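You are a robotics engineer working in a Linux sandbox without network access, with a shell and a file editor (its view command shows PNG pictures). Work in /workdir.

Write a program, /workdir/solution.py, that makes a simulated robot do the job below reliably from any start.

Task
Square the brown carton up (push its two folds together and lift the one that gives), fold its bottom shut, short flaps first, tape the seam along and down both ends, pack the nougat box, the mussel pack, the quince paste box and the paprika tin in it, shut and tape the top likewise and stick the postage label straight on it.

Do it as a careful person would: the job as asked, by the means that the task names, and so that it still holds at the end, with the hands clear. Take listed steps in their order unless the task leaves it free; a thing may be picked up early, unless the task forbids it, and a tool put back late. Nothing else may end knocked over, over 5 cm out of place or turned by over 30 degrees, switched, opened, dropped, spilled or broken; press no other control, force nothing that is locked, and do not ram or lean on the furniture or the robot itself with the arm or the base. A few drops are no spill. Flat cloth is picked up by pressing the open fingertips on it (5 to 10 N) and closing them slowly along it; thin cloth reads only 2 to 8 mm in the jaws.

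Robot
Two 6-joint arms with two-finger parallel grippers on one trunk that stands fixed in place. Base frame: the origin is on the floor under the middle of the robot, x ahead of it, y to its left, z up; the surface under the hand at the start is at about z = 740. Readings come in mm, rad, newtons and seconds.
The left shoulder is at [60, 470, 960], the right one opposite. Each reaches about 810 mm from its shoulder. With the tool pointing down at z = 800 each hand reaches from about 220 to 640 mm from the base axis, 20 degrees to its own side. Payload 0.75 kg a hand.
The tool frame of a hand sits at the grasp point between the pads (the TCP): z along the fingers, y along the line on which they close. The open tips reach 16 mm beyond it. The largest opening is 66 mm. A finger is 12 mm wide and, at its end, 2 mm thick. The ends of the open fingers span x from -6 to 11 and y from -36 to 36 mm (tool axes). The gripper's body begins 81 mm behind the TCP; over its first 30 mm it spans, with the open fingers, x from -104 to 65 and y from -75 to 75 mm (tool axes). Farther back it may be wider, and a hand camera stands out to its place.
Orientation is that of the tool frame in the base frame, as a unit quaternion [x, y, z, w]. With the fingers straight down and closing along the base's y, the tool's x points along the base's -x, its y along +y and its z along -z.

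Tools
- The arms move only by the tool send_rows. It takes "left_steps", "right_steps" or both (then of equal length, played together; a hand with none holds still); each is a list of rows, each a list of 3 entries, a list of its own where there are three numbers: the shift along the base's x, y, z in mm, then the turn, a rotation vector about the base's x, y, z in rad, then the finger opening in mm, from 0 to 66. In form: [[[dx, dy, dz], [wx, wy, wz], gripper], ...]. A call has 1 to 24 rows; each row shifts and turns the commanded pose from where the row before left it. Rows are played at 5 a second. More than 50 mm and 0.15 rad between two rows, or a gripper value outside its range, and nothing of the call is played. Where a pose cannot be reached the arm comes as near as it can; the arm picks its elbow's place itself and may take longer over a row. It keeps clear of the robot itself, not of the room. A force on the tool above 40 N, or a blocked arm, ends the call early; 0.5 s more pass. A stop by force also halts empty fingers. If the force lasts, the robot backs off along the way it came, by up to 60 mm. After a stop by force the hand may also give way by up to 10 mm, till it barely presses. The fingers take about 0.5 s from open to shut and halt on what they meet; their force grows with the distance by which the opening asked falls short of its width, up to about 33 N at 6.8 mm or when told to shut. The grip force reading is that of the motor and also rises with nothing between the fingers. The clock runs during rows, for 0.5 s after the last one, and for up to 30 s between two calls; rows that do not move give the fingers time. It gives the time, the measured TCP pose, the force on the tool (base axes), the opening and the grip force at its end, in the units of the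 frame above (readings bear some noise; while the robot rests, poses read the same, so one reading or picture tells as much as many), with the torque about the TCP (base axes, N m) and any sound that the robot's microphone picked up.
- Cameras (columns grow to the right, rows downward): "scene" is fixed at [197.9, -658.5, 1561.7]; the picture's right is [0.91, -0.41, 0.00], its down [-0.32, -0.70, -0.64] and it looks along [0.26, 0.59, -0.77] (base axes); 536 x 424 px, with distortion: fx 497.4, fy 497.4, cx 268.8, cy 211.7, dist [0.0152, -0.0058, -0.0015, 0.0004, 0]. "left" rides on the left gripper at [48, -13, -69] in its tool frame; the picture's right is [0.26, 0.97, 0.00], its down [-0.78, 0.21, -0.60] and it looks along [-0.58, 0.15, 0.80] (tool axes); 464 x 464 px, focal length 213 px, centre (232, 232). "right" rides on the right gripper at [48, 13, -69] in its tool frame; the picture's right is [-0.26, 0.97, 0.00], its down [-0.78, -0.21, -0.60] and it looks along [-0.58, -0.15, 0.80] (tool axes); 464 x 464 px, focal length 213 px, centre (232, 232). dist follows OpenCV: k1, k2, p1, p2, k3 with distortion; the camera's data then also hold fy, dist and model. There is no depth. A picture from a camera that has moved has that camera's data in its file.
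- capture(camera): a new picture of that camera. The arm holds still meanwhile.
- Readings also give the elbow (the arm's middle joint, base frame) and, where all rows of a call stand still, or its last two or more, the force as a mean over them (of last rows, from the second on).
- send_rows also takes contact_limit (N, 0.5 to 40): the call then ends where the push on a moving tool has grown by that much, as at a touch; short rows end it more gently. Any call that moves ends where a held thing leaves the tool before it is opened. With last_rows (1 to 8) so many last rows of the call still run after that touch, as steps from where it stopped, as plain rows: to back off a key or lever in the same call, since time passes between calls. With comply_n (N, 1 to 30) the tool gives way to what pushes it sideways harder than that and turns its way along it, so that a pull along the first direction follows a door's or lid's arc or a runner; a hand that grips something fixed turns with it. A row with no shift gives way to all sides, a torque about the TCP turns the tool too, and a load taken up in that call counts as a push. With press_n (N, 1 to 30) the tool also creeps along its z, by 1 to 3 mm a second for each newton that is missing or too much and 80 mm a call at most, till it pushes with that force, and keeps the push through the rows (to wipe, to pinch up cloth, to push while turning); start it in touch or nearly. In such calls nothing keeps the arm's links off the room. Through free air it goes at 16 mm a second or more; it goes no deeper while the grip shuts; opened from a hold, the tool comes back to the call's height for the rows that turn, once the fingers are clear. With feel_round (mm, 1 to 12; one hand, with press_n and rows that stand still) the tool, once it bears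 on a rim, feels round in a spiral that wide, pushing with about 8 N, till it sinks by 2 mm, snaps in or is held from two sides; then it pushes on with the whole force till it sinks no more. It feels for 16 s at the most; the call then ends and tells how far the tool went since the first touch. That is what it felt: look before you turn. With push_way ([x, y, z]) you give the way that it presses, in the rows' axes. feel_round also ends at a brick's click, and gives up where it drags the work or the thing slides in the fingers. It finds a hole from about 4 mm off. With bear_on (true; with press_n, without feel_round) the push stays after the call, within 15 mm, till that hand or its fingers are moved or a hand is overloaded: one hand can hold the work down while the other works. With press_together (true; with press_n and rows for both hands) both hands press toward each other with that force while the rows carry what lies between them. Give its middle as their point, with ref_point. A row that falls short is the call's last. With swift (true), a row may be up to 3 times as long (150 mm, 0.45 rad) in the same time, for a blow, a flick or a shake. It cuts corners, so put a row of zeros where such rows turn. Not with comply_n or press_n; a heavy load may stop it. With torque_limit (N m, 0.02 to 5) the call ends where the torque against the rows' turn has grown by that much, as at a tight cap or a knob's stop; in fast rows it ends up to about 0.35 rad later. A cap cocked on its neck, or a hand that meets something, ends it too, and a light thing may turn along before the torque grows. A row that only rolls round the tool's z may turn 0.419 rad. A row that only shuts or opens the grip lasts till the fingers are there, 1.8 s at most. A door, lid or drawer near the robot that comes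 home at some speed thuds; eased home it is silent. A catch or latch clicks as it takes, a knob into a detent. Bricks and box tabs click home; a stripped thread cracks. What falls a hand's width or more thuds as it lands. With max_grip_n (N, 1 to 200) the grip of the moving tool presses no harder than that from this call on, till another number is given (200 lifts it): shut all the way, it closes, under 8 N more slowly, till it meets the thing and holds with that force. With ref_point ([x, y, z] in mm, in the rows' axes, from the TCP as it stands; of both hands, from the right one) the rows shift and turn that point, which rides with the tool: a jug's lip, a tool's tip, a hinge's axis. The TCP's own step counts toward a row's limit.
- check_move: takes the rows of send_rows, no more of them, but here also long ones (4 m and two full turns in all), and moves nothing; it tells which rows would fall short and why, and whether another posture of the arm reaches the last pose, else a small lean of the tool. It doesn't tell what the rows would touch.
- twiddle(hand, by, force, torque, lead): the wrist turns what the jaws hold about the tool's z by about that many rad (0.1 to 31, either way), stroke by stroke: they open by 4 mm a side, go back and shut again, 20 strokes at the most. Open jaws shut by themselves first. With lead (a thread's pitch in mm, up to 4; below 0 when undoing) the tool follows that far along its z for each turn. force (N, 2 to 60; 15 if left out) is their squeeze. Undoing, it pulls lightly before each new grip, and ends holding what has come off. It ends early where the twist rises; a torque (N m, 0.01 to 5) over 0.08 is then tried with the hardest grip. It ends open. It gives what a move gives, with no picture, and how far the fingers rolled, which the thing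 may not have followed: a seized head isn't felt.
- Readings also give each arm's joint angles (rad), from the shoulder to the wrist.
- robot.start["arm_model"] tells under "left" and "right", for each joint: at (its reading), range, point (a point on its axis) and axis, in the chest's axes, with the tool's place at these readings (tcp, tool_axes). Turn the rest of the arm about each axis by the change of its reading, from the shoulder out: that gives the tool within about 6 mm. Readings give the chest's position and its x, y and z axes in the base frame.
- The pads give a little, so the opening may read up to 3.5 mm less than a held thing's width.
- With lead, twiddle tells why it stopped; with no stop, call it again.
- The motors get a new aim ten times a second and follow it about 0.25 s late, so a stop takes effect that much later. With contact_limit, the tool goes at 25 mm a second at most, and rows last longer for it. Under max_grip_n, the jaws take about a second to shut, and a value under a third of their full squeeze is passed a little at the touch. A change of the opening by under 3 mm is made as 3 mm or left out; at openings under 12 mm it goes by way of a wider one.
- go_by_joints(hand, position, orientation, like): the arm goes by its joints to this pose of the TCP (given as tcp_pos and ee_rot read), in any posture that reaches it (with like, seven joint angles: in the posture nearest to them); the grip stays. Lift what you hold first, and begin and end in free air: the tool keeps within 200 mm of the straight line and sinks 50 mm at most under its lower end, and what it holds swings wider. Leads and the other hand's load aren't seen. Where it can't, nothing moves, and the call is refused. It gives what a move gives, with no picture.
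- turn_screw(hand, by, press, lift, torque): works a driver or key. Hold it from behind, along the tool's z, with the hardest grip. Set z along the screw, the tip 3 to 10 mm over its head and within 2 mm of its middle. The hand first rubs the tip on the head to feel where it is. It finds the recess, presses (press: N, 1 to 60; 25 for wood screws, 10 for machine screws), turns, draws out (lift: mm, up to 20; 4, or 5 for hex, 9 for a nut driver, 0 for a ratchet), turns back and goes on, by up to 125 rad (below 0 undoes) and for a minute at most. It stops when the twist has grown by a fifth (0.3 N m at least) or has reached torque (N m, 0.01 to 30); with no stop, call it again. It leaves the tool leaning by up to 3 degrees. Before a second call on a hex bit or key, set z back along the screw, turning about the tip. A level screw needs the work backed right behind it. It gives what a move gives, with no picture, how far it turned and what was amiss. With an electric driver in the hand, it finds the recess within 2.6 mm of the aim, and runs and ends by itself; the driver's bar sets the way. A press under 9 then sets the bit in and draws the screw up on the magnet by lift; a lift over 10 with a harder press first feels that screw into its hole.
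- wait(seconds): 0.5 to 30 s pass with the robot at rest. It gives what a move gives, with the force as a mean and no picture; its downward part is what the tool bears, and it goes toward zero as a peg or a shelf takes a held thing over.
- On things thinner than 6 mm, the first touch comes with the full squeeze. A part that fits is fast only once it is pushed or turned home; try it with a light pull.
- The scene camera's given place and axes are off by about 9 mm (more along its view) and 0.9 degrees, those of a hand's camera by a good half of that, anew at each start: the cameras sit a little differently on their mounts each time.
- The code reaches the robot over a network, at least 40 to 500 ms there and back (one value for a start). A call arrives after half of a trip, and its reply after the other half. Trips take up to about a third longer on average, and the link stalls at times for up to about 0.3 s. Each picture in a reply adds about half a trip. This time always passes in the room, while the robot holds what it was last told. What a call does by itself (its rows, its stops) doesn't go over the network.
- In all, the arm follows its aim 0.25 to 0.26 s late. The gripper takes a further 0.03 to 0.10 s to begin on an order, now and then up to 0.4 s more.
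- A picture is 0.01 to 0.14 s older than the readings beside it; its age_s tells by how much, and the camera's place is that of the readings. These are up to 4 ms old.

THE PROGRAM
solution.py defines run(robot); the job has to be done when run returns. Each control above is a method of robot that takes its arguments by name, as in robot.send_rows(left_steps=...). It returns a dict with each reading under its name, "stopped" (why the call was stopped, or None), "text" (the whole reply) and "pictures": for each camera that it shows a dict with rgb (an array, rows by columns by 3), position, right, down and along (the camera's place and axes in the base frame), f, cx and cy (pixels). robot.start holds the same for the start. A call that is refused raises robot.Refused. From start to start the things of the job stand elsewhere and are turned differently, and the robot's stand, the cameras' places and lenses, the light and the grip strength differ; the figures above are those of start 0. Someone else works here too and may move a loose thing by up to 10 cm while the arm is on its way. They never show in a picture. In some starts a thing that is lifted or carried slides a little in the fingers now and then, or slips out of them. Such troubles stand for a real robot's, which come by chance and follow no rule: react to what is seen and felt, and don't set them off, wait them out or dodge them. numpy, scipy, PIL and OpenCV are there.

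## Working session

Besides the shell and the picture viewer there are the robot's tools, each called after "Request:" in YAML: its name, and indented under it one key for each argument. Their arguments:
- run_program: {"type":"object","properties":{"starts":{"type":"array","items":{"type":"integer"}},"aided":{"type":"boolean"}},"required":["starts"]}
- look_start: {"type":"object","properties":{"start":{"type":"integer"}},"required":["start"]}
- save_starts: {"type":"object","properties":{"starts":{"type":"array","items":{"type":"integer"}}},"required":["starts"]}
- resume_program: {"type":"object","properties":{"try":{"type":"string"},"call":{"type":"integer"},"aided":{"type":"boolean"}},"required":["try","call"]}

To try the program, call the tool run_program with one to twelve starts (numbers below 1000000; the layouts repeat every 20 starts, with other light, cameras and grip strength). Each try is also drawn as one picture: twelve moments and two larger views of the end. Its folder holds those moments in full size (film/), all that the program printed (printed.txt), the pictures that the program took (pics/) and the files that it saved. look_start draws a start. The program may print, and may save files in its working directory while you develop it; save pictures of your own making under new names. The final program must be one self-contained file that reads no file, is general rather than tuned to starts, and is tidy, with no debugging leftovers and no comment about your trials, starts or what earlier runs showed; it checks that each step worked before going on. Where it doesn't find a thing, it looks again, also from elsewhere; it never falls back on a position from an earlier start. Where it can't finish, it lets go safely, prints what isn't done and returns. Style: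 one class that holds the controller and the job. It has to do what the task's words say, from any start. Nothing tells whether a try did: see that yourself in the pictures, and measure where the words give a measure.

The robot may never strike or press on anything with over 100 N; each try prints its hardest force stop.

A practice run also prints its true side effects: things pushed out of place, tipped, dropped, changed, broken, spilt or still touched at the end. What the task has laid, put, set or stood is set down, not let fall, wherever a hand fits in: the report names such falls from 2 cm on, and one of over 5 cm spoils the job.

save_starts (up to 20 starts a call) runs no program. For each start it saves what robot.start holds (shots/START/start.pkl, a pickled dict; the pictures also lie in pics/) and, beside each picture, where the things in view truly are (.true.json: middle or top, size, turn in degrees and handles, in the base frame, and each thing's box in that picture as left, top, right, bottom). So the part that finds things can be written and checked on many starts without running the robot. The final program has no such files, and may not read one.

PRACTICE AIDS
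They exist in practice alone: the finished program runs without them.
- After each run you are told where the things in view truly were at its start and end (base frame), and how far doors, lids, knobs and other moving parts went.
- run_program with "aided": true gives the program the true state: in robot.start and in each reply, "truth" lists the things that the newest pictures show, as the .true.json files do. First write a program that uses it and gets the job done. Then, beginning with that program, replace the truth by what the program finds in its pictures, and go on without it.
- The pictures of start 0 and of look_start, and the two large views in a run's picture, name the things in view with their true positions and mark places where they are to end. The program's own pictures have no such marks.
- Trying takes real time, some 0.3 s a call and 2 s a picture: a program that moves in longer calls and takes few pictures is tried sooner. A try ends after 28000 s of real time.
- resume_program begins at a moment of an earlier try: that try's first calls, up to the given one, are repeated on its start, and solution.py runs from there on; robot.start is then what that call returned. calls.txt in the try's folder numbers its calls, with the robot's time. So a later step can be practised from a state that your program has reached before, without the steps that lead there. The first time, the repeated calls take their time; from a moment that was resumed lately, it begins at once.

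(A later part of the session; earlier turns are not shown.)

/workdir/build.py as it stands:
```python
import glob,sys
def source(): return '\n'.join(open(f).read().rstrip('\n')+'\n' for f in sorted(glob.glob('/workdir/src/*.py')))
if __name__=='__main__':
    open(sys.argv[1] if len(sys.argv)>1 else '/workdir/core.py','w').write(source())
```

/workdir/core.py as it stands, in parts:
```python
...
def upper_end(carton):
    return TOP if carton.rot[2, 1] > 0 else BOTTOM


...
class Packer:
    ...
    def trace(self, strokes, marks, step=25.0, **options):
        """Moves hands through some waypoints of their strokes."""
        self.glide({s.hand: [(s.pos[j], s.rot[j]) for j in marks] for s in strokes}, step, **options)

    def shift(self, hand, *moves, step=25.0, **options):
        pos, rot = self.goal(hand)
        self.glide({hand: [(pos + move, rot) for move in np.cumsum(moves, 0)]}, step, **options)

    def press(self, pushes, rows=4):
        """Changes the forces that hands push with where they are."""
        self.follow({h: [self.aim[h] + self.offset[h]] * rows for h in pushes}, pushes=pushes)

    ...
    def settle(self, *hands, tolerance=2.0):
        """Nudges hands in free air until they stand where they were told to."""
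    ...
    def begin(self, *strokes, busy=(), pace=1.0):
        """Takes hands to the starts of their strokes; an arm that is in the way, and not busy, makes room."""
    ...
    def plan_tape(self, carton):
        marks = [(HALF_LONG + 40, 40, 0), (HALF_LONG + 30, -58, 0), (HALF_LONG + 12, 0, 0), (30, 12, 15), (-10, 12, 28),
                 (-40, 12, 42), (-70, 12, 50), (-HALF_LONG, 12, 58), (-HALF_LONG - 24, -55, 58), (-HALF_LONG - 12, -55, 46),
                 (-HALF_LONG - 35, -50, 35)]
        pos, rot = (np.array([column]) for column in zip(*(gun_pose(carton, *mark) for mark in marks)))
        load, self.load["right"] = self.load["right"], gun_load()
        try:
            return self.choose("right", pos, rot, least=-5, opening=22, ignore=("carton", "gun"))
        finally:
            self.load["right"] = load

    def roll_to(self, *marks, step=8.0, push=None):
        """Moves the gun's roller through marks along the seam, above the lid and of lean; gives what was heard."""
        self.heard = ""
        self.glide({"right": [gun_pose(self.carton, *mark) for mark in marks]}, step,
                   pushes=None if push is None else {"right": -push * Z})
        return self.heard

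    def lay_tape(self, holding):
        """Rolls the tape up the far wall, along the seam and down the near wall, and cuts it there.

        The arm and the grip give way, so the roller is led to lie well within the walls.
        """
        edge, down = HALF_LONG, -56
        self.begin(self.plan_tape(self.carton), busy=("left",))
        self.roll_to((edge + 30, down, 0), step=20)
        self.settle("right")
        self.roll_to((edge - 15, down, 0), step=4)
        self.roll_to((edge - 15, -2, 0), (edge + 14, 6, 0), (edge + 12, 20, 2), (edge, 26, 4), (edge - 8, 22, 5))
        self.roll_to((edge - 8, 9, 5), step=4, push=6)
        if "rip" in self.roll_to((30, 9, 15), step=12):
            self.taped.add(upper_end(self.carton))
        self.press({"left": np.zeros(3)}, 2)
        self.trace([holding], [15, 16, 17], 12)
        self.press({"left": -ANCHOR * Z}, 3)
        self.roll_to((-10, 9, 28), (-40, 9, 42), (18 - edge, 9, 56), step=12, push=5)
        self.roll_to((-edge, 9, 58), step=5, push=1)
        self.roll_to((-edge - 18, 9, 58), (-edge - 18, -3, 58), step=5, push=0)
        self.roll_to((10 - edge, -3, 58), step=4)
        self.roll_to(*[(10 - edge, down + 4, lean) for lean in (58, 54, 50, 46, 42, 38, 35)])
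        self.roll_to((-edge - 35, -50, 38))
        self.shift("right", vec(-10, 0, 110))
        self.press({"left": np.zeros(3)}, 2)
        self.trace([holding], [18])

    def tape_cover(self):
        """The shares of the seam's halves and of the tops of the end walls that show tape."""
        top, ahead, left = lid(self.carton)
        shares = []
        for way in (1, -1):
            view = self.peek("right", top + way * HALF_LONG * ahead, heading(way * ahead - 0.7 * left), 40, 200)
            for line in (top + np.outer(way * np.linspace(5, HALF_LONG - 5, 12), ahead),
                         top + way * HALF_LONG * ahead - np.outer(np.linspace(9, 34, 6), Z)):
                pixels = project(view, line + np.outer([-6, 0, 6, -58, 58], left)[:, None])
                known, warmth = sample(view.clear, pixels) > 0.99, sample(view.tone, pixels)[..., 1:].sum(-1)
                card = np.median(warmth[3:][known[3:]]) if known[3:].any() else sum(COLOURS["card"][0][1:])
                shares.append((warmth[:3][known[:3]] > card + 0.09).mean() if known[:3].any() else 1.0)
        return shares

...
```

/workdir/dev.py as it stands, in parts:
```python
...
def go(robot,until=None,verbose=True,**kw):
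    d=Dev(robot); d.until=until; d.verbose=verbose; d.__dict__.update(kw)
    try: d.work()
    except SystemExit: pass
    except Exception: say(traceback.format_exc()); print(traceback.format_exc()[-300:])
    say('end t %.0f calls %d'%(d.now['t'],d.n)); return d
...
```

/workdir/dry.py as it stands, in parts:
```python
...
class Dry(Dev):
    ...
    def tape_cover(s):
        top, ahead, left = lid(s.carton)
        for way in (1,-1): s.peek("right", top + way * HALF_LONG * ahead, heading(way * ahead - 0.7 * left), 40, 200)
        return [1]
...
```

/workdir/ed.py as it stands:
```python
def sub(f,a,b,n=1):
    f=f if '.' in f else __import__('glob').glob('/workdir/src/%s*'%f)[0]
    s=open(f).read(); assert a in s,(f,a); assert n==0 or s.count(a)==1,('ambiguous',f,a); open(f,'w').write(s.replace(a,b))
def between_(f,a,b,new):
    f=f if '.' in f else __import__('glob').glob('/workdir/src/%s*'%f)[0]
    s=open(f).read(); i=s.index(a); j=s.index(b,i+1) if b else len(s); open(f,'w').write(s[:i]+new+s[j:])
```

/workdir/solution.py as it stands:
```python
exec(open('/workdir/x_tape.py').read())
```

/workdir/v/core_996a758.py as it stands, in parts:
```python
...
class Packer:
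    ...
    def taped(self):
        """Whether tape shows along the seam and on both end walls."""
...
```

View /workdir/v/a.png

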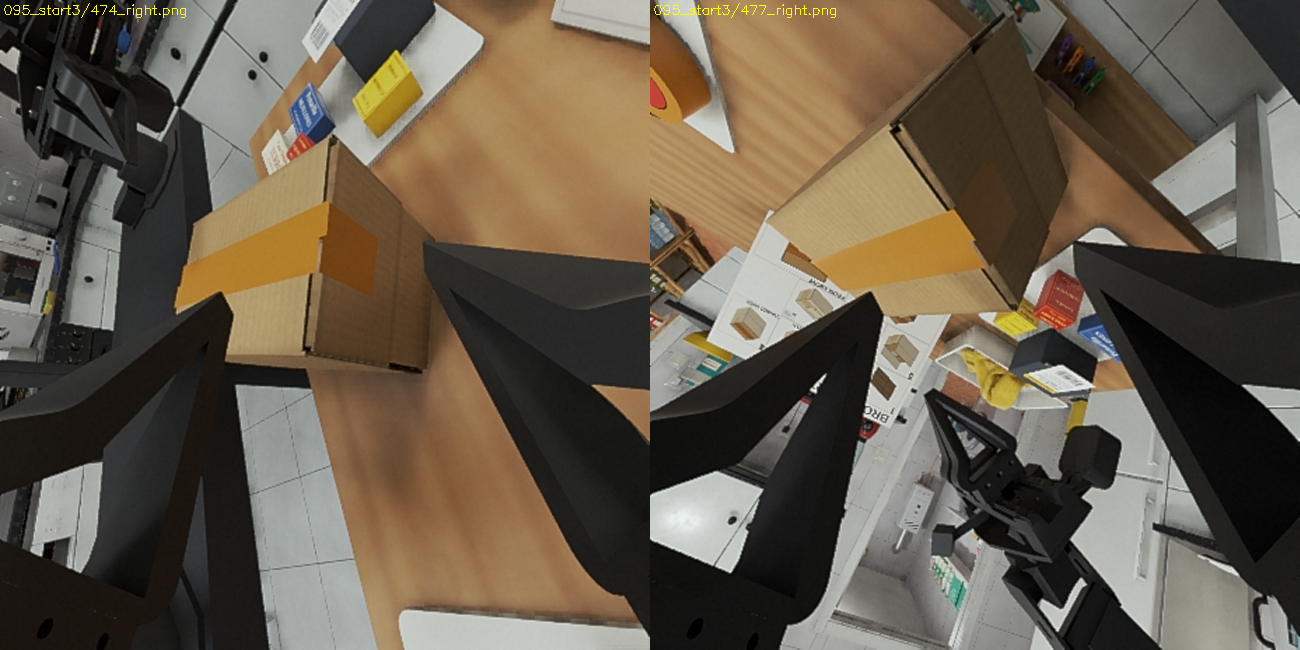

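```bash
cd /workdir; export OMP_NUM_THREADS=1 OPENBLAS_NUM_THREADS=1
python3 - <<'E'
from ed import *
between_('60','    def lay_tape(self, holding):','    def tape_cover(self):','''    def lay_tape(self, holding):
        """Rolls the tape up the far wall, along the seam and down the near wall, and cuts it there.

        The arm and the grip give way, so the roller is led to lie well within the walls.
        """
        edge, (top, ahead, _) = HALF_LONG, lid(self.carton)
        self.begin(self.plan_tape(self.carton), busy=("left",))
        self.roll_to((edge + 30, -60, 0), step=20)
        self.settle("right")
        self.roll_to((edge + 14, -60, 0), (edge - 15, -50, 0), step=4)
        self.roll_to((edge - 15, 8, 0), (edge - 15, 16, 2))
        for above in (24, 30, 36, 42):
            self.roll_to((edge - 20, above, 4), step=4)
            if (self.tip("right") - top) @ ahead < edge - 15 and self.gap("right") < 22.4:
                break
        self.roll_to((edge - 30, above, 6))
        self.roll_to((edge - 32, 9, 8), step=4, push=6)
        if "rip" in self.roll_to((30, 9, 15), step=12):
            self.taped.add(upper_end(self.carton))
        self.press({"left": np.zeros(3)}, 2)
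        self.trace([holding], [15, 16, 17], 12)
        self.press({"left": -ANCHOR * Z}, 3)
        self.roll_to((-10, 9, 28), (-40, 9, 42), (18 - edge, 9, 58), step=12, push=5)
        self.roll_to((-edge, 9, 61), step=5, push=1)
        self.roll_to((-edge - 18, 9, 61), (-edge - 18, 1, 61), step=5, push=0)
        self.roll_to((10 - edge, 1, 61), step=4)
        self.roll_to((10 - edge, -46, 61), (10 - edge, -46, 48), (-edge - 35, -40, 40))
        self.shift("right", vec(-10, 0, 110))
        self.press({"left": np.zeros(3)}, 2)
        self.trace([holding], [18])

''')
sub('60','''(HALF_LONG + 30, -58, 0), (HALF_LONG + 12, 0, 0), (30, 12, 15), (-10, 12, 28),
                 (-40, 12, 42), (-70, 12, 50), (-HALF_LONG, 12, 58), (-HALF_LONG - 24, -55, 58), (-HALF_LONG - 12, -55, 46),
                 (-HALF_LONG - 35, -50, 35)]''','''(HALF_LONG + 30, -60, 0), (HALF_LONG + 12, 0, 0), (30, 12, 15), (-10, 12, 28),
                 (-40, 12, 42), (-70, 12, 52), (-HALF_LONG, 12, 61), (-HALF_LONG - 18, -46, 61), (-HALF_LONG - 12, -46, 48),
                 (-HALF_LONG - 35, -40, 40)]''')
E
cat dry.py | head -80; cat dryall.sh
```

```text
exec(open('/workdir/dev.py').read())
class Fake:
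    class Refused(Exception): pass
    def __init__(s,n): s.start=pickle.load(open('/workdir/shots/%d/start.pkl'%n,'rb'))
class Dry(Dev):
    rows=0
    def call(s,name,**kw):
        s.n+=1; r=dict(s.now); r['stopped']=None
        k=max([len(v) for n,v in kw.items() if n.endswith('_steps')]+[0]); r['t']+=k/5+.8+kw.get('seconds',0)+3*(name=='go_by_joints')
        for h in SIDE:
            p,R=forward(h,s.aim[h]); r[h+'_tcp_pos']=p.tolist(); r[h+'_ee_rot']=Rotation.from_matrix(R).as_quat().tolist(); r[h+'_joint angles']=np.insert(s.aim[h],2,0).tolist()
            r[h+'_finger_gap']=max(s.grip[h],s.width.get(h,0))
        s.now=r; s.heard+='rip snap'; return r
    width={}
    def grasp(s,name,stroke,width,*a):
        s.width={stroke.hand:width}; Packer.grasp(s,name,stroke,width,*a)
    def unload(s,h): s.width={}; return Packer.unload(s,h)
    def snapshot(s,c): s.call('capture'); return None
    def ck(s,name=''): say('CK',name,'t %.0f'%s.now['t'],'cpu %.0f'%(time.process_time()-s.t0))
    def match_carton(s,guesses,views,**f): return changed(guesses[0],score=1)
    def spot(s,n,views,*a): s.note(n,s.things[n].shape,s.things[n].place); return 0
    def check_carton(s,views): pass
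    def pinch_flap(s): s.set_grip("right",0)
    def buckle(s,*a): Packer.buckle(s,*a); return True
    def see_flat(s): s.look(vec(*s.carton.pos[:2],s.table),0,distance=340); return True
    def tape_cover(s):
        top, ahead, left = lid(s.carton)
        for way in (1,-1): s.peek("right", top + way * HALF_LONG * ahead, heading(way * ahead - 0.7 * left), 40, 200)
        return [1]
    def survey(s):
        s.__dict__.update(pickle.load(open('/workdir/v/map%d.pkl'%s.layout,'rb'))); s.homes={}
        for h in SIDE: s.restart(h); s.rest(h)
    def free_hands(s):
        pickle.dump({k:v for k,v in s.__dict__.items() if k not in('robot','troubles')},open('/workdir/v/dry%d.pkl'%s.layout,'wb')); return Packer.free_hands(s)
    def attempt(s,step,*a):
        s.ck(step.__name__+' '+' '.join(str(x) if not isinstance(x,Record) else I(x.pos[:2]) for x in a)); step(*a)
def load(n):
    global _log; _log=sys.stdout
    d=Dry(Fake(n)); d.__dict__.update(pickle.load(open('/workdir/v/dry%d.pkl'%n,'rb'))); d.t0=time.process_time(); return d
if __name__=='__main__' and len(sys.argv)>1:
    _log=sys.stdout
    for n in map(int,sys.argv[1:]):
        say('######## layout',n); d=Dry(Fake(n)); d.layout=n; d.t0=time.process_time()
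        try: d.work()
        except Exception: say(traceback.format_exc())
        say('end t %.0f calls %d cpu %.0f'%(d.now['t'],d.n,time.process_time()-d.t0))
#!/bin/bash
export OMP_NUM_THREADS=1 OPENBLAS_NUM_THREADS=1
cd /workdir; echo ${@:-$(seq 0 19)} | tr ' ' '\n' | xargs -P2 -I{} sh -c 'timeout 400 python3 dry.py {} > v/dry{}.txt 2>&1'
for n in ${@:-$(seq 0 19)}; do echo "$n: $(grep -h 'GAVE UP\|Error\|^end' v/dry$n.txt | cut -c1-150 | tr '\n' ' ') | $(grep -h '  place' v/dry$n.txt | awk '{printf "%s,%s,%s:%s  ",$2,$3,$4,$6}')"; done
```

```bash
cd /workdir; timeout 570 ./dryall.sh
```

```text
(no output)
```

```bash
cd /workdir; pkill -f dry.py; for n in $(seq 0 19); do echo "$n: $(stat -c %y v/dry$n.txt | cut -c12-16) $(grep -h 'GAVE UP\|Error\|^end' v/dry$n.txt | cut -c1-150 | tr '\n' ' ') | $(grep -h '  place' v/dry$n.txt | awk '{printf "%s,%s,%s:%s  ",$2,$3,$4,$6}')"; done
```

```text
0: 08:32 end t 1089 calls 561 cpu 70  | 419,-284,-61:3.6  417,-237,-66:0.7  368,-191,-16:7.4  360,-161,-7:4.0  418,-346,-15:8.8  392,-196,-24:4.1  356,-188,-22:1.9  
1: 08:32 end t 1116 calls 566 cpu 68  | 464,-243,-62:1.1  431,-228,-71:0.3  373,-212,-13:5.1  360,-120,-12:3.2  386,-307,-18:8.0  381,-147,-21:2.3  367,-116,-16:1.6  
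2: 08:33 end t 1129 calls 559 cpu 73  | 460,-206,-80:1.1  449,-223,-76:0.2  356,-167,-11:3.6  346,-97,-21:2.9  419,-286,-8:7.8  382,-128,-26:5.5  365,-151,1:6.3  
3: 08:33 end t 1103 calls 564 cpu 66  | 458,-227,-80:1.9  418,-236,-83:0.2  415,-144,-28:17.4  429,-152,-25:5.1  410,-305,-2:8.1  419,-147,-24:3.6  417,-114,-13:1.6  
4: 08:34 end t 1110 calls 564 cpu 75  | 443,-167,84:3.6  421,-113,89:0.7  350,-138,-18:4.0  347,-95,-13:2.9  367,-273,-5:7.8  397,-159,-26:2.2  372,-105,-21:1.9  
5: 08:34 end t 1163 calls 585 cpu 74  | 433,-292,-37:6.6  396,-252,-80:0.2  339,-244,-16:8.4  331,-184,-16:4.5  423,-322,-14:9.8  384,-201,-22:11.1  337,-181,-3:6.9  
6: 08:36 end t 1149 calls 590 cpu 75  | 496,-159,-82:1.2  416,-123,89:0.7  383,-176,-22:5.4  367,-109,-19:3.2  375,-278,-3:7.8  384,-145,-23:6.7  353,-112,4:1.6  
7: 08:36 end t 1101 calls 565 cpu 71  | 424,-250,-69:2.0  421,-241,-77:0.2  366,-170,-14:5.7  364,-165,-12:4.2  366,-322,-32:8.0  390,-170,-19:9.3  351,-143,6:4.4  
8: 08:37 end t 1127 calls 578 cpu 69  | 472,-223,-72:1.3  414,-179,-74:0.8  375,-178,-16:4.9  379,-107,-20:3.2  384,-267,0:7.8  384,-141,-23:1.8  392,-82,-24:1.6  
9: 08:37 end t 1151 calls 583 cpu 68  | 470,-201,-73:1.2  419,-182,-77:0.8  380,-172,-20:5.4  367,-85,-12:2.9  382,-280,-5:7.8  385,-149,-24:2.2  374,-95,-15:2.3  
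10: 08:38 end t 1107 calls 556 cpu 83  | 335,-342,-87:11.7  315,-281,89:0.2  333,-213,-8:4.6  313,-225,-4:6.3  432,-346,-21:18.9  360,-245,-26:13.3  358,-256,2:7.2  
11: 08:38 GAVE UP no hand can take the nougat box @ pack_next:2292 < pack:2306 end t 640 calls 321 cpu 59  | 407,-206,-85:13.9  429,-205,-89:0.2  411,-165,-23:22.1  410,-130,-7:3.9  412,-297,-4:16.8  
12: 08:39 end t 1146 calls 590 cpu 61  | 492,-212,-70:1.0  441,-231,-78:0.2  410,-187,-24:11.0  415,-101,-26:4.3  405,-281,-2:7.8  408,-138,-17:9.8  412,-80,6:2.0  
13: 08:39 end t 1092 calls 549 cpu 70  | 429,-239,-57:3.4  397,-177,-64:0.8  377,-156,-24:5.5  366,-153,-18:4.6  390,-338,-22:8.8  390,-160,-26:3.1  367,-145,-18:1.9  
14: 08:40 end t 1116 calls 580 cpu 65  | 461,-178,-74:1.7  398,-163,-67:0.8  344,-163,-13:4.0  358,-74,-14:2.9  363,-251,-13:8.0  382,-138,-24:8.2  357,-120,4:2.9  
15: 08:40 end t 1128 calls 581 cpu 63  | 484,-164,83:3.2  417,-98,76:0.2  416,-175,-27:11.4  414,-98,-19:3.2  405,-245,-7:8.0  412,-122,-20:3.7  423,-51,-23:1.5  
16: 08:40  | 420,-304,-68:4.7  405,-251,-70:0.7  378,-209,-16:13.6  366,-204,-18:6.0  
17: 06:00 GAVE UP the carton cannot be moved there @ reach_toward:1536 < carry:1587 < bring:1518 < pack:2223 end t 457 calls 228 cpu 31  | 427,-205,-63:3.5  393,-175,-63:0.8  392,-193,-27:6.7  382,-119,-24:2.9  
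18: 06:00 end t 1108 calls 543 cpu 66  | 412,-293,-65:2.1  385,-259,-74:0.7  352,-192,-7:9.3  346,-171,-10:4.2  383,-355,-11:8.9  392,-197,-23:3.6  383,-200,15:6.9  
19: 06:21 end t 1140 calls 584 cpu 62  | 420,-316,-82:5.6  402,-253,-82:0.2  337,-191,-11:5.0  320,-191,-6:4.6  356,-341,-5:8.6  395,-220,-21:11.0  329,-200,7:3.7  
```

```bash
cd /workdir; cat > stub_dev.py <<'E'
exec(open('/workdir/dev.py').read())
def run(robot): go(robot,until=lambda s,n:getattr(s,'fails',0)>=4 or s.now['t']>1900)
E
cp stub_dev.py solution.py
```

```text
(no output)
```

Request:
run_program:
  starts: [100,101,104,107,108,109]
  aided: true

```text
start 100: the program ran to its end; ended at 1933 s after 880 calls; force stops 0; side effects: none; picture: runs/096_start100/film.png
truly, at the start (base frame, mm): nougat box middle [327.0, 102.0, 759.0], turned -87.0 degrees; brown carton inside top [463.0, -183.0, 816.0], turned -124.0 degrees; mussel pack middle [412.0, 118.0, 762.0], turned -92.0 degrees; quince paste box middle [514.0, -6.0, 766.0], turned -93.0 degrees; paprika tin middle [394.0, -7.0, 781.0], turned -83.0 degrees; postage label middle [527.0, 120.0, 823.0], turned -89.0 degrees; brown carton back bottom flap middle [346.0, -278.0, 751.0], turned to 0.0 degrees (shut 90.0, open 0.0); brown carton back wall middle [416.0, -326.0, 751.0], turned to 178.0 degrees (shut 90.0, open 0.0); parcel board middle [453.0, 69.0, 744.0], turned -89.0 degrees; brown carton front bottom flap middle [428.0, -158.0, 742.0], turned to 0.0 degrees (shut 90.0, open 0.0); brown carton left bottom flap middle [450.0, -134.0, 748.0], turned to 0.0 degrees (shut 90.0, open 0.0); brown carton left wall middle [517.0, -179.0, 748.0], turned to 2.0 degrees (shut 90.0, open 0.0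); brown carton back top flap middle [486.0, -374.0, 751.0], turned to 0.0 degrees (shut 90.0, open 0.0); label feeder middle [553.0, 120.0, 785.0], turned -89.0 degrees; brown carton front top flap middle [568.0, -254.0, 742.0], turned to 0.0 degrees (shut 90.0, open 0.0); brown carton left top flap middle [584.0, -225.0, 748.0], turned to 0.0 degrees (shut 90.0, open 0.0)
truly, at the end (base frame, mm): brown carton middle [371.0, -264.0, 790.0], turned 156.0 degrees; postage label middle [527.0, 119.0, 823.0], turned -89.0 degrees; brown carton right top flap middle [336.0, -167.0, 834.0], turned to 90.9 degrees (shut 90.0, open 0.0); brown carton right wall middle [302.0, -153.0, 790.0], turned to 88.9 degrees (shut 90.0, open 0.0); brown carton front top flap middle [386.0, -231.0, 838.0], turned to 90.4 degrees (shut 90.0, open 0.0); brown carton back top flap middle [414.0, -161.0, 838.0], turned to 90.0 degrees (shut 90.0, open 0.0); brown carton back wall middle [429.0, -127.0, 790.0], turned to 91.1 degrees (shut 90.0, open 0.0); brown carton left top flap middle [464.0, -224.0, 833.0], turned to 91.0 degrees (shut 90.0, open 0.0); parcel board middle [453.0, 68.0, 744.0], turned -89.0 degrees; label feeder middle [553.0, 120.0, 785.0], turned -89.0 degrees
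truly, parts that move: brown carton back bottom flap turns from 90 (shut) to 0 (open) degrees: 0 at the start, -1.5 to 90.3 on the way, 90 at the end; brown carton back wall turns from 90 (shut) to 0 (open) degrees: 178 at the start, 45 to 178 on the way, 91.1 at the end; brown carton front bottom flap turns from 90 (shut) to 0 (open) degrees: 0 at the start, -0.8 to 90.5 on the way, 90 at the end; brown carton left bottom flap turns from 90 (shut) to 0 (open) degrees: 0 at the start, 0 to 151 on the way, 89.7 at the end; brown carton left wall turns from 90 (shut) to 0 (open) degrees: 2 at the start, 2 to 135 on the way, 88.9 at the end; brown carton back top flap turns from 90 (shut) to 0 (open) degrees: 0 at the start, -87.1 to 90.1 on the way, 90 at the end; brown carton front top flap turns from 90 (shut) to 0 (open) degrees: 0 at the start, -92.9 to 90.7 on the way, 90.4 at the end; brown carton left top flap turns from 90 (shut) to 0 (open) degrees: 0 at the start, -1.5 to 142.4 on the way, 91 at the end
pack_next: stopped in row 4 (left hand): the held thing left the tool; the commanded pose is now the measured one
seal: the tape does not reach down both ends
seal: the tape does not reach down both ends

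start 101: the program ran to its end; ended at 1421 s after 764 calls; force stops 0; side effects: none; picture: runs/096_start101/film.png
truly, at the start (base frame, mm): brown carton middle [490.0, -156.0, 742.0], turned -72.0 degrees; nougat box middle [343.0, 158.0, 759.0], turned -87.0 degrees; brown carton inside top [450.0, -168.0, 816.0], turned -72.0 degrees; mussel pack middle [428.0, 174.0, 762.0], turned -92.0 degrees; quince paste box middle [530.0, 51.0, 766.0], turned -93.0 degrees; paprika tin middle [410.0, 49.0, 781.0], turned -83.0 degrees; postage label middle [543.0, 176.0, 823.0], turned -89.0 degrees; parcel board middle [469.0, 125.0, 744.0], turned -89.0 degrees; label feeder middle [569.0, 176.0, 785.0], turned -89.0 degrees; brown carton left bottom flap middle [403.0, -149.0, 748.0], turned to 0.0 degrees (shut 90.0, open 0.0); brown carton front bottom flap middle [409.0, -181.0, 742.0], turned to 0.0 degrees (shut 90.0, open 0.0); brown carton left wall middle [480.0, -125.0, 748.0], turned to 2.0 degrees (shut 90.0, open 0.0); brown carton back bottom flap middle [452.0, -319.0, 751.0], turned to 0.0 degrees (shut 90.0, open 0.0); brown carton left top flap middle [557.0, -100.0, 748.0], turned to 0.0 degrees (shut 90.0, open 0.0)
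truly, at the end (base frame, mm): brown carton middle [369.0, -203.0, 790.0], turned 160.0 degrees; postage label middle [406.0, -100.0, 840.0], turned -106.0 degrees; red tape gun middle [475.0, -547.0, 777.0], turned 5.0 degrees; tape gun board middle [468.0, -556.0, 744.0], turned -82.0 degrees; brown carton front top flap middle [382.0, -169.0, 838.0], turned to 90.3 degrees (shut 90.0, open 0.0)
truly, parts that move: brown carton left bottom flap turns from 90 (shut) to 0 (open) degrees: 0 at the start, 0 to 150.6 on the way, 89.7 at the end; brown carton front bottom flap turns from 90 (shut) to 0 (open) degrees: 0 at the start, -0.1 to 90.4 on the way, 90 at the end; brown carton left wall turns from 90 (shut) to 0 (open) degrees: 2 at the start, 2 to 135 on the way, 88.9 at the end; brown carton back bottom flap turns from 90 (shut) to 0 (open) degrees: 0 at the start, -1.5 to 90.3 on the way, 90 at the end; brown carton left top flap turns from 90 (shut) to 0 (open) degrees: 0 at the start, -0.1 to 142.4 on the way, 90 at the end; brown carton front top flap turns from 90 (shut) to 0 (open) degrees: 0 at the start, -92.8 to 90.4 on the way, 90.3 at the end; brown carton back wall turns from 90 (shut) to 0 (open) degrees: 178 at the start, 45 to 178 on the way, 91.1 at the end; brown carton back top flap turns from 90 (shut) to 0 (open) degrees: -0 at the start, -80.4 to 90.4 on the way, 90.3 at the end
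pack_next: stopped in row 4 (right hand): the held thing left the tool; the commanded pose is now the measured one

start 104: the program ran to its end; ended at 772 s after 414 calls; force stops 1, the hardest at 58 N; side effects: none; picture: runs/096_start104/film.png
truly, at the start (base frame, mm): brown carton middle [343.0, -103.0, 742.0], turned -78.0 degrees; nougat box middle [286.0, 214.0, 759.0], turned -87.0 degrees; brown carton inside top [302.0, -112.0, 816.0], turned -78.0 degrees; mussel pack middle [370.0, 230.0, 762.0], turned -92.0 degrees; quince paste box middle [472.0, 106.0, 766.0], turned -93.0 degrees; paprika tin middle [352.0, 105.0, 781.0], turned -83.0 degrees; postage label middle [485.0, 231.0, 823.0], turned -89.0 degrees; parcel board middle [411.0, 180.0, 744.0], turned -89.0 degrees; brown carton left bottom flap middle [257.0, -89.0, 748.0], turned to 0.0 degrees (shut 90.0, open 0.0); brown carton left wall middle [336.0, -71.0, 748.0], turned to 2.0 degrees (shut 90.0, open 0.0); label feeder middle [511.0, 232.0, 785.0], turned -89.0 degrees; brown carton front bottom flap middle [260.0, -121.0, 742.0], turned to 0.0 degrees (shut 90.0, open 0.0); brown carton left top flap middle [416.0, -54.0, 748.0], turned to 0.0 degrees (shut 90.0, open 0.0); brown carton front top flap middle [426.0, -85.0, 742.0], turned to 0.0 degrees (shut 90.0, open 0.0); brown carton back bottom flap middle [291.0, -263.0, 751.0], turned to 0.0 degrees (shut 90.0, open 0.0); brown carton back wall middle [374.0, -245.0, 751.0], turned to 178.0 degrees (shut 90.0, open 0.0)
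truly, at the end (base frame, mm): brown carton middle [313.0, -193.0, 790.0], turned 154.0 degrees; nougat box middle [286.0, 214.0, 759.0], turned -87.0 degrees; brown carton inside top [347.0, -126.0, 748.0], turned 154.0 degrees; mussel pack middle [370.0, 230.0, 762.0], turned -92.0 degrees; quince paste box middle [472.0, 106.0, 766.0], turned -93.0 degrees; paprika tin middle [352.0, 105.0, 781.0], turned -83.0 degrees; postage label middle [485.0, 231.0, 823.0], turned -89.0 degrees; brown carton right top flap middle [248.0, -78.0, 871.0], turned to 0.7 degrees (shut 90.0, open 0.0); brown carton front top flap middle [314.0, -192.0, 875.0], turned to 2.1 degrees (shut 90.0, open 0.0); brown carton back top flap middle [369.0, -65.0, 874.0], turned to 14.9 degrees (shut 90.0, open 0.0); brown carton left top flap middle [440.0, -172.0, 871.0], turned to -0.8 degrees (shut 90.0, open 0.0); brown carton right wall middle [248.0, -77.0, 790.0], turned to 87.3 degrees (shut 90.0, open 0.0); brown carton back wall middle [374.0, -57.0, 790.0], turned to 92.7 degrees (shut 90.0, open 0.0); brown carton right bottom flap middle [282.0, -92.0, 746.0], turned to 89.9 degrees (shut 90.0, open 0.0); brown carton left wall middle [439.0, -172.0, 790.0], turned to 87.3 degrees (shut 90.0, open 0.0); brown carton front bottom flap middle [330.0, -159.0, 742.0], turned to 90.2 degrees (shut 90.0, open 0.0)
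truly, parts that move: brown carton left bottom flap turns from 90 (shut) to 0 (open) degrees: 0 at the start, 0 to 153.3 on the way, 89.9 at the end; brown carton left wall turns from 90 (shut) to 0 (open) degrees: 2 at the start, 2 to 135 on the way, 87.3 at the end; brown carton front bottom flap turns from 90 (shut) to 0 (open) degrees: 0 at the start, 0 to 90.4 on the way, 90.2 at the end; brown carton left top flap turns from 90 (shut) to 0 (open) degrees: 0 at the start, -1.2 to 0 on the way, -0.8 at the end; brown carton front top flap turns from 90 (shut) to 0 (open) degrees: 0 at the start, -0.6 to 14.4 on the way, 2.1 at the end; brown carton back bottom flap turns from 90 (shut) to 0 (open) degrees: 0 at the start, -10.9 to 90.3 on the way, 89.8 at the end; brown carton back wall turns from 90 (shut) to 0 (open) degrees: 178 at the start, 45 to 178 on the way, 92.7 at the end; brown carton right bottom flap turns from 90 (shut) to 0 (open) degrees: -0 at the start, -1.4 to 150.1 on the way, 89.9 at the end
roll_over: stopped in row 3 (right hand): the force on the tool passed its limit at 58 N (the readings are from after the stop); the commanded pose is now the measured one
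roll_over: the carton slid from the hands
roll_over: the carton slid from the hands
roll_over: the carton slid from the hands

start 107: the program did not end by itself; ended at 122 s after 54 calls; force stops 0; side effects: none; picture: runs/096_start107/film.png
truly, at the start (base frame, mm): brown carton middle [395.0, -170.0, 742.0], turned -86.0 degrees; nougat box middle [430.0, 270.0, 759.0], turned -168.0 degrees; brown carton inside top [353.0, -173.0, 816.0], turned -86.0 degrees; mussel pack middle [460.0, 189.0, 762.0], turned -173.0 degrees; quince paste box middle [355.0, 68.0, 766.0], turned -174.0 degrees; paprika tin middle [334.0, 186.0, 781.0], turned -164.0 degrees; postage label middle [481.0, 76.0, 823.0], turned -170.0 degrees; brown carton left bottom flap middle [312.0, -143.0, 748.0], turned to 0.0 degrees (shut 90.0, open 0.0); brown carton front bottom flap middle [310.0, -176.0, 742.0], turned to 0.0 degrees (shut 90.0, open 0.0); brown carton left wall middle [393.0, -138.0, 748.0], turned to 2.0 degrees (shut 90.0, open 0.0); label feeder middle [485.0, 51.0, 785.0], turned -170.0 degrees; brown carton back bottom flap middle [320.0, -321.0, 751.0], turned to 0.0 degrees (shut 90.0, open 0.0); parcel board middle [418.0, 141.0, 744.0], turned -170.0 degrees; brown carton back wall middle [405.0, -315.0, 751.0], turned to 178.0 degrees (shut 90.0, open 0.0); brown carton left top flap middle [474.0, -132.0, 748.0], turned to 0.0 degrees (shut 90.0, open 0.0); brown carton front top flap middle [480.0, -164.0, 742.0], turned to 0.0 degrees (shut 90.0, open 0.0)
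truly, at the end (base frame, mm): nougat box middle [430.0, 270.0, 759.0], turned -168.0 degrees; brown carton inside top [353.0, -173.0, 816.0], turned -86.0 degrees; mussel pack middle [460.0, 189.0, 762.0], turned -173.0 degrees; quince paste box middle [355.0, 68.0, 766.0], turned -174.0 degrees; paprika tin middle [334.0, 186.0, 781.0], turned -164.0 degrees; postage label middle [481.0, 76.0, 823.0], turned -170.0 degrees; red tape gun middle [467.0, -552.0, 777.0], turned 1.0 degrees; brown carton back bottom flap middle [320.0, -321.0, 751.0], turned to 0.0 degrees (shut 90.0, open 0.0); tape gun board middle [468.0, -564.0, 744.0], turned -89.0 degrees; brown carton back wall middle [405.0, -315.0, 751.0], turned to 178.0 degrees (shut 90.0, open 0.0); brown carton back top flap middle [490.0, -309.0, 751.0], turned to 0.0 degrees (shut 90.0, open 0.0)
truly, parts that move: brown carton left bottom flap turns from 90 (shut) to 0 (open) degrees: 0 at the start, 0 to 0 on the way, 0 at the end; brown carton front bottom flap turns from 90 (shut) to 0 (open) degrees: 0 at the start, 0 to 0 on the way, 0 at the end; brown carton left wall turns from 90 (shut) to 0 (open) degrees: 2 at the start, 2 to 2 on the way, 2 at the end; brown carton back bottom flap turns from 90 (shut) to 0 (open) degrees: 0 at the start, 0 to 0 on the way, 0 at the end; brown carton back wall turns from 90 (shut) to 0 (open) degrees: 178 at the start, 178 to 178 on the way, 178 at the end; brown carton left top flap turns from 90 (shut) to 0 (open) degrees: 0 at the start, 0 to 0 on the way, 0 at the end; brown carton front top flap turns from 90 (shut) to 0 (open) degrees: 0 at the start, 0 to 0 on the way, 0 at the end; brown carton back top flap turns from 90 (shut) to 0 (open) degrees: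 0 at the start, 0 to 0 on the way, 0 at the end

start 108: the program ran to its end; ended at 814 s after 429 calls; force stops 1, the hardest at 49 N; side effects: none; picture: runs/096_start108/film.png
truly, at the start (base frame, mm): nougat box middle [348.0, 216.0, 759.0], turned -91.0 degrees; brown carton inside top [429.0, -106.0, 816.0], turned -113.0 degrees; mussel pack middle [434.0, 226.0, 762.0], turned -96.0 degrees; quince paste box middle [528.0, 96.0, 766.0], turned -97.0 degrees; paprika tin middle [408.0, 102.0, 781.0], turned -87.0 degrees; postage label middle [549.0, 221.0, 823.0], turned -93.0 degrees; brown carton back bottom flap middle [334.0, -223.0, 751.0], turned to 0.0 degrees (shut 90.0, open 0.0); brown carton back wall middle [412.0, -256.0, 751.0], turned to 178.0 degrees (shut 90.0, open 0.0); brown carton front bottom flap middle [390.0, -89.0, 742.0], turned to 0.0 degrees (shut 90.0, open 0.0); brown carton left bottom flap middle [406.0, -61.0, 748.0], turned to 0.0 degrees (shut 90.0, open 0.0); brown carton left wall middle [481.0, -92.0, 748.0], turned to 2.0 degrees (shut 90.0, open 0.0); parcel board middle [471.0, 174.0, 744.0], turned -93.0 degrees; brown carton back top flap middle [491.0, -289.0, 751.0], turned to 0.0 degrees (shut 90.0, open 0.0); brown carton front top flap middle [547.0, -155.0, 742.0], turned to 0.0 degrees (shut 90.0, open 0.0); brown carton left top flap middle [556.0, -124.0, 748.0], turned to 0.0 degrees (shut 90.0, open 0.0); label feeder middle [575.0, 219.0, 785.0], turned -93.0 degrees
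truly, at the end (base frame, mm): brown carton middle [382.0, -212.0, 790.0], turned 148.0 degrees; nougat box middle [348.0, 216.0, 759.0], turned -91.0 degrees; brown carton inside top [421.0, -149.0, 748.0], turned 148.0 degrees; mussel pack middle [434.0, 226.0, 762.0], turned -96.0 degrees; quince paste box middle [528.0, 96.0, 766.0], turned -97.0 degrees; paprika tin middle [408.0, 102.0, 781.0], turned -87.0 degrees; postage label middle [549.0, 221.0, 823.0], turned -93.0 degrees; brown carton right top flap middle [328.0, -91.0, 871.0], turned to 0.0 degrees (shut 90.0, open 0.0); brown carton front top flap middle [382.0, -212.0, 875.0], turned to 1.3 degrees (shut 90.0, open 0.0); brown carton back top flap middle [449.0, -92.0, 874.0], turned to 17.7 degrees (shut 90.0, open 0.0); brown carton right wall middle [328.0, -91.0, 790.0], turned to 87.6 degrees (shut 90.0, open 0.0); brown carton left top flap middle [510.0, -204.0, 871.0], turned to -0.8 degrees (shut 90.0, open 0.0); brown carton back wall middle [455.0, -83.0, 790.0], turned to 92.4 degrees (shut 90.0, open 0.0); brown carton right bottom flap middle [360.0, -109.0, 746.0], turned to 89.9 degrees (shut 90.0, open 0.0); brown carton front bottom flap middle [402.0, -181.0, 742.0], turned to 90.2 degrees (shut 90.0, open 0.0); brown carton left wall middle [510.0, -204.0, 790.0], turned to 87.6 degrees (shut 90.0, open 0.0)
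truly, parts that move: brown carton back bottom flap turns from 90 (shut) to 0 (open) degrees: 0 at the start, -6 to 89.9 on the way, 89.9 at the end; brown carton back wall turns from 90 (shut) to 0 (open) degrees: 178 at the start, 45 to 178 on the way, 92.4 at the end; brown carton front bottom flap turns from 90 (shut) to 0 (open) degrees: 0 at the start, -0.1 to 90.4 on the way, 90.2 at the end; brown carton left bottom flap turns from 90 (shut) to 0 (open) degrees: 0 at the start, 0 to 151 on the way, 89.9 at the end; brown carton left wall turns from 90 (shut) to 0 (open) degrees: 2 at the start, 2 to 135 on the way, 87.6 at the end; brown carton back top flap turns from 90 (shut) to 0 (open) degrees: 0 at the start, 0 to 36.6 on the way, 17.7 at the end; brown carton front top flap turns from 90 (shut) to 0 (open) degrees: 0 at the start, 0 to 9.3 on the way, 1.3 at the end; brown carton left top flap turns from 90 (shut) to 0 (open) degrees: 0 at the start, -1.1 to 0 on the way, -0.8 at the end
roll_over: stopped in row 3 (right hand): the force on the tool passed its limit at 49 N (the readings are from after the stop); the commanded pose is now the measured one
roll_over: the carton slid from the hands
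roll_over: the carton slid from the hands
roll_over: the carton slid from the hands

start 109: the program did not end by itself; ended at 120 s after 54 calls; force stops 0; side effects: none; picture: runs/096_start109/film.png
truly, at the start (base frame, mm): brown carton middle [369.0, -137.0, 742.0], turned -67.0 degrees; nougat box middle [425.0, 99.0, 759.0], turned -11.0 degrees; brown carton inside top [331.0, -154.0, 816.0], turned -67.0 degrees; mussel pack middle [430.0, 186.0, 762.0], turned -16.0 degrees; quince paste box middle [575.0, 254.0, 766.0], turned -17.0 degrees; paprika tin middle [547.0, 137.0, 781.0], turned -7.0 degrees; postage label middle [457.0, 297.0, 823.0], turned -13.0 degrees; brown carton left bottom flap middle [282.0, -139.0, 748.0], turned to 0.0 degrees (shut 90.0, open 0.0); parcel board middle [488.0, 213.0, 744.0], turned -13.0 degrees; label feeder middle [463.0, 323.0, 785.0], turned -13.0 degrees; brown carton front bottom flap middle [291.0, -171.0, 742.0], turned to 0.0 degrees (shut 90.0, open 0.0); brown carton left wall middle [357.0, -107.0, 748.0], turned to 2.0 degrees (shut 90.0, open 0.0); brown carton left top flap middle [431.0, -75.0, 748.0], turned to 0.0 degrees (shut 90.0, open 0.0); brown carton front top flap middle [448.0, -104.0, 742.0], turned to 0.0 degrees (shut 90.0, open 0.0); brown carton back bottom flap middle [348.0, -304.0, 751.0], turned to 0.0 degrees (shut 90.0, open 0.0); brown carton back wall middle [426.0, -271.0, 751.0], turned to 178.0 degrees (shut 90.0, open 0.0)
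truly, at the end (base frame, mm): nougat box middle [425.0, 99.0, 759.0], turned -11.0 degrees; brown carton inside top [331.0, -154.0, 816.0], turned -67.0 degrees; mussel pack middle [430.0, 186.0, 762.0], turned -16.0 degrees; quince paste box middle [575.0, 254.0, 766.0], turned -17.0 degrees; paprika tin middle [547.0, 137.0, 781.0], turned -7.0 degrees; postage label middle [457.0, 297.0, 823.0], turned -13.0 degrees; red tape gun middle [432.0, -508.0, 777.0], turned 1.0 degrees; tape gun board middle [434.0, -520.0, 744.0], turned -89.0 degrees; brown carton back bottom flap middle [348.0, -304.0, 751.0], turned to 0.0 degrees (shut 90.0, open 0.0); label feeder middle [463.0, 323.0, 785.0], turned -13.0 degrees; brown carton back wall middle [426.0, -271.0, 751.0], turned to 178.0 degrees (shut 90.0, open 0.0)
truly, parts that move: brown carton left bottom flap turns from 90 (shut) to 0 (open) degrees: 0 at the start, 0 to 0 on the way, 0 at the end; brown carton front bottom flap turns from 90 (shut) to 0 (open) degrees: 0 at the start, 0 to 0 on the way, 0 at the end; brown carton left wall turns from 90 (shut) to 0 (open) degrees: 2 at the start, 2 to 2 on the way, 2 at the end; brown carton left top flap turns from 90 (shut) to 0 (open) degrees: 0 at the start, 0 to 0 on the way, 0 at the end; brown carton front top flap turns from 90 (shut) to 0 (open) degrees: 0 at the start, 0 to 0 on the way, 0 at the end; brown carton back bottom flap turns from 90 (shut) to 0 (open) degrees: 0 at the start, 0 to 0 on the way, 0 at the end; brown carton back wall turns from 90 (shut) to 0 (open) degrees: 178 at the start, 178 to 178 on the way, 178 at the end; brown carton back top flap turns from 90 (shut) to 0 (open) degrees: 0 at the start, 0 to 0 on the way, 0 at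 the end
```

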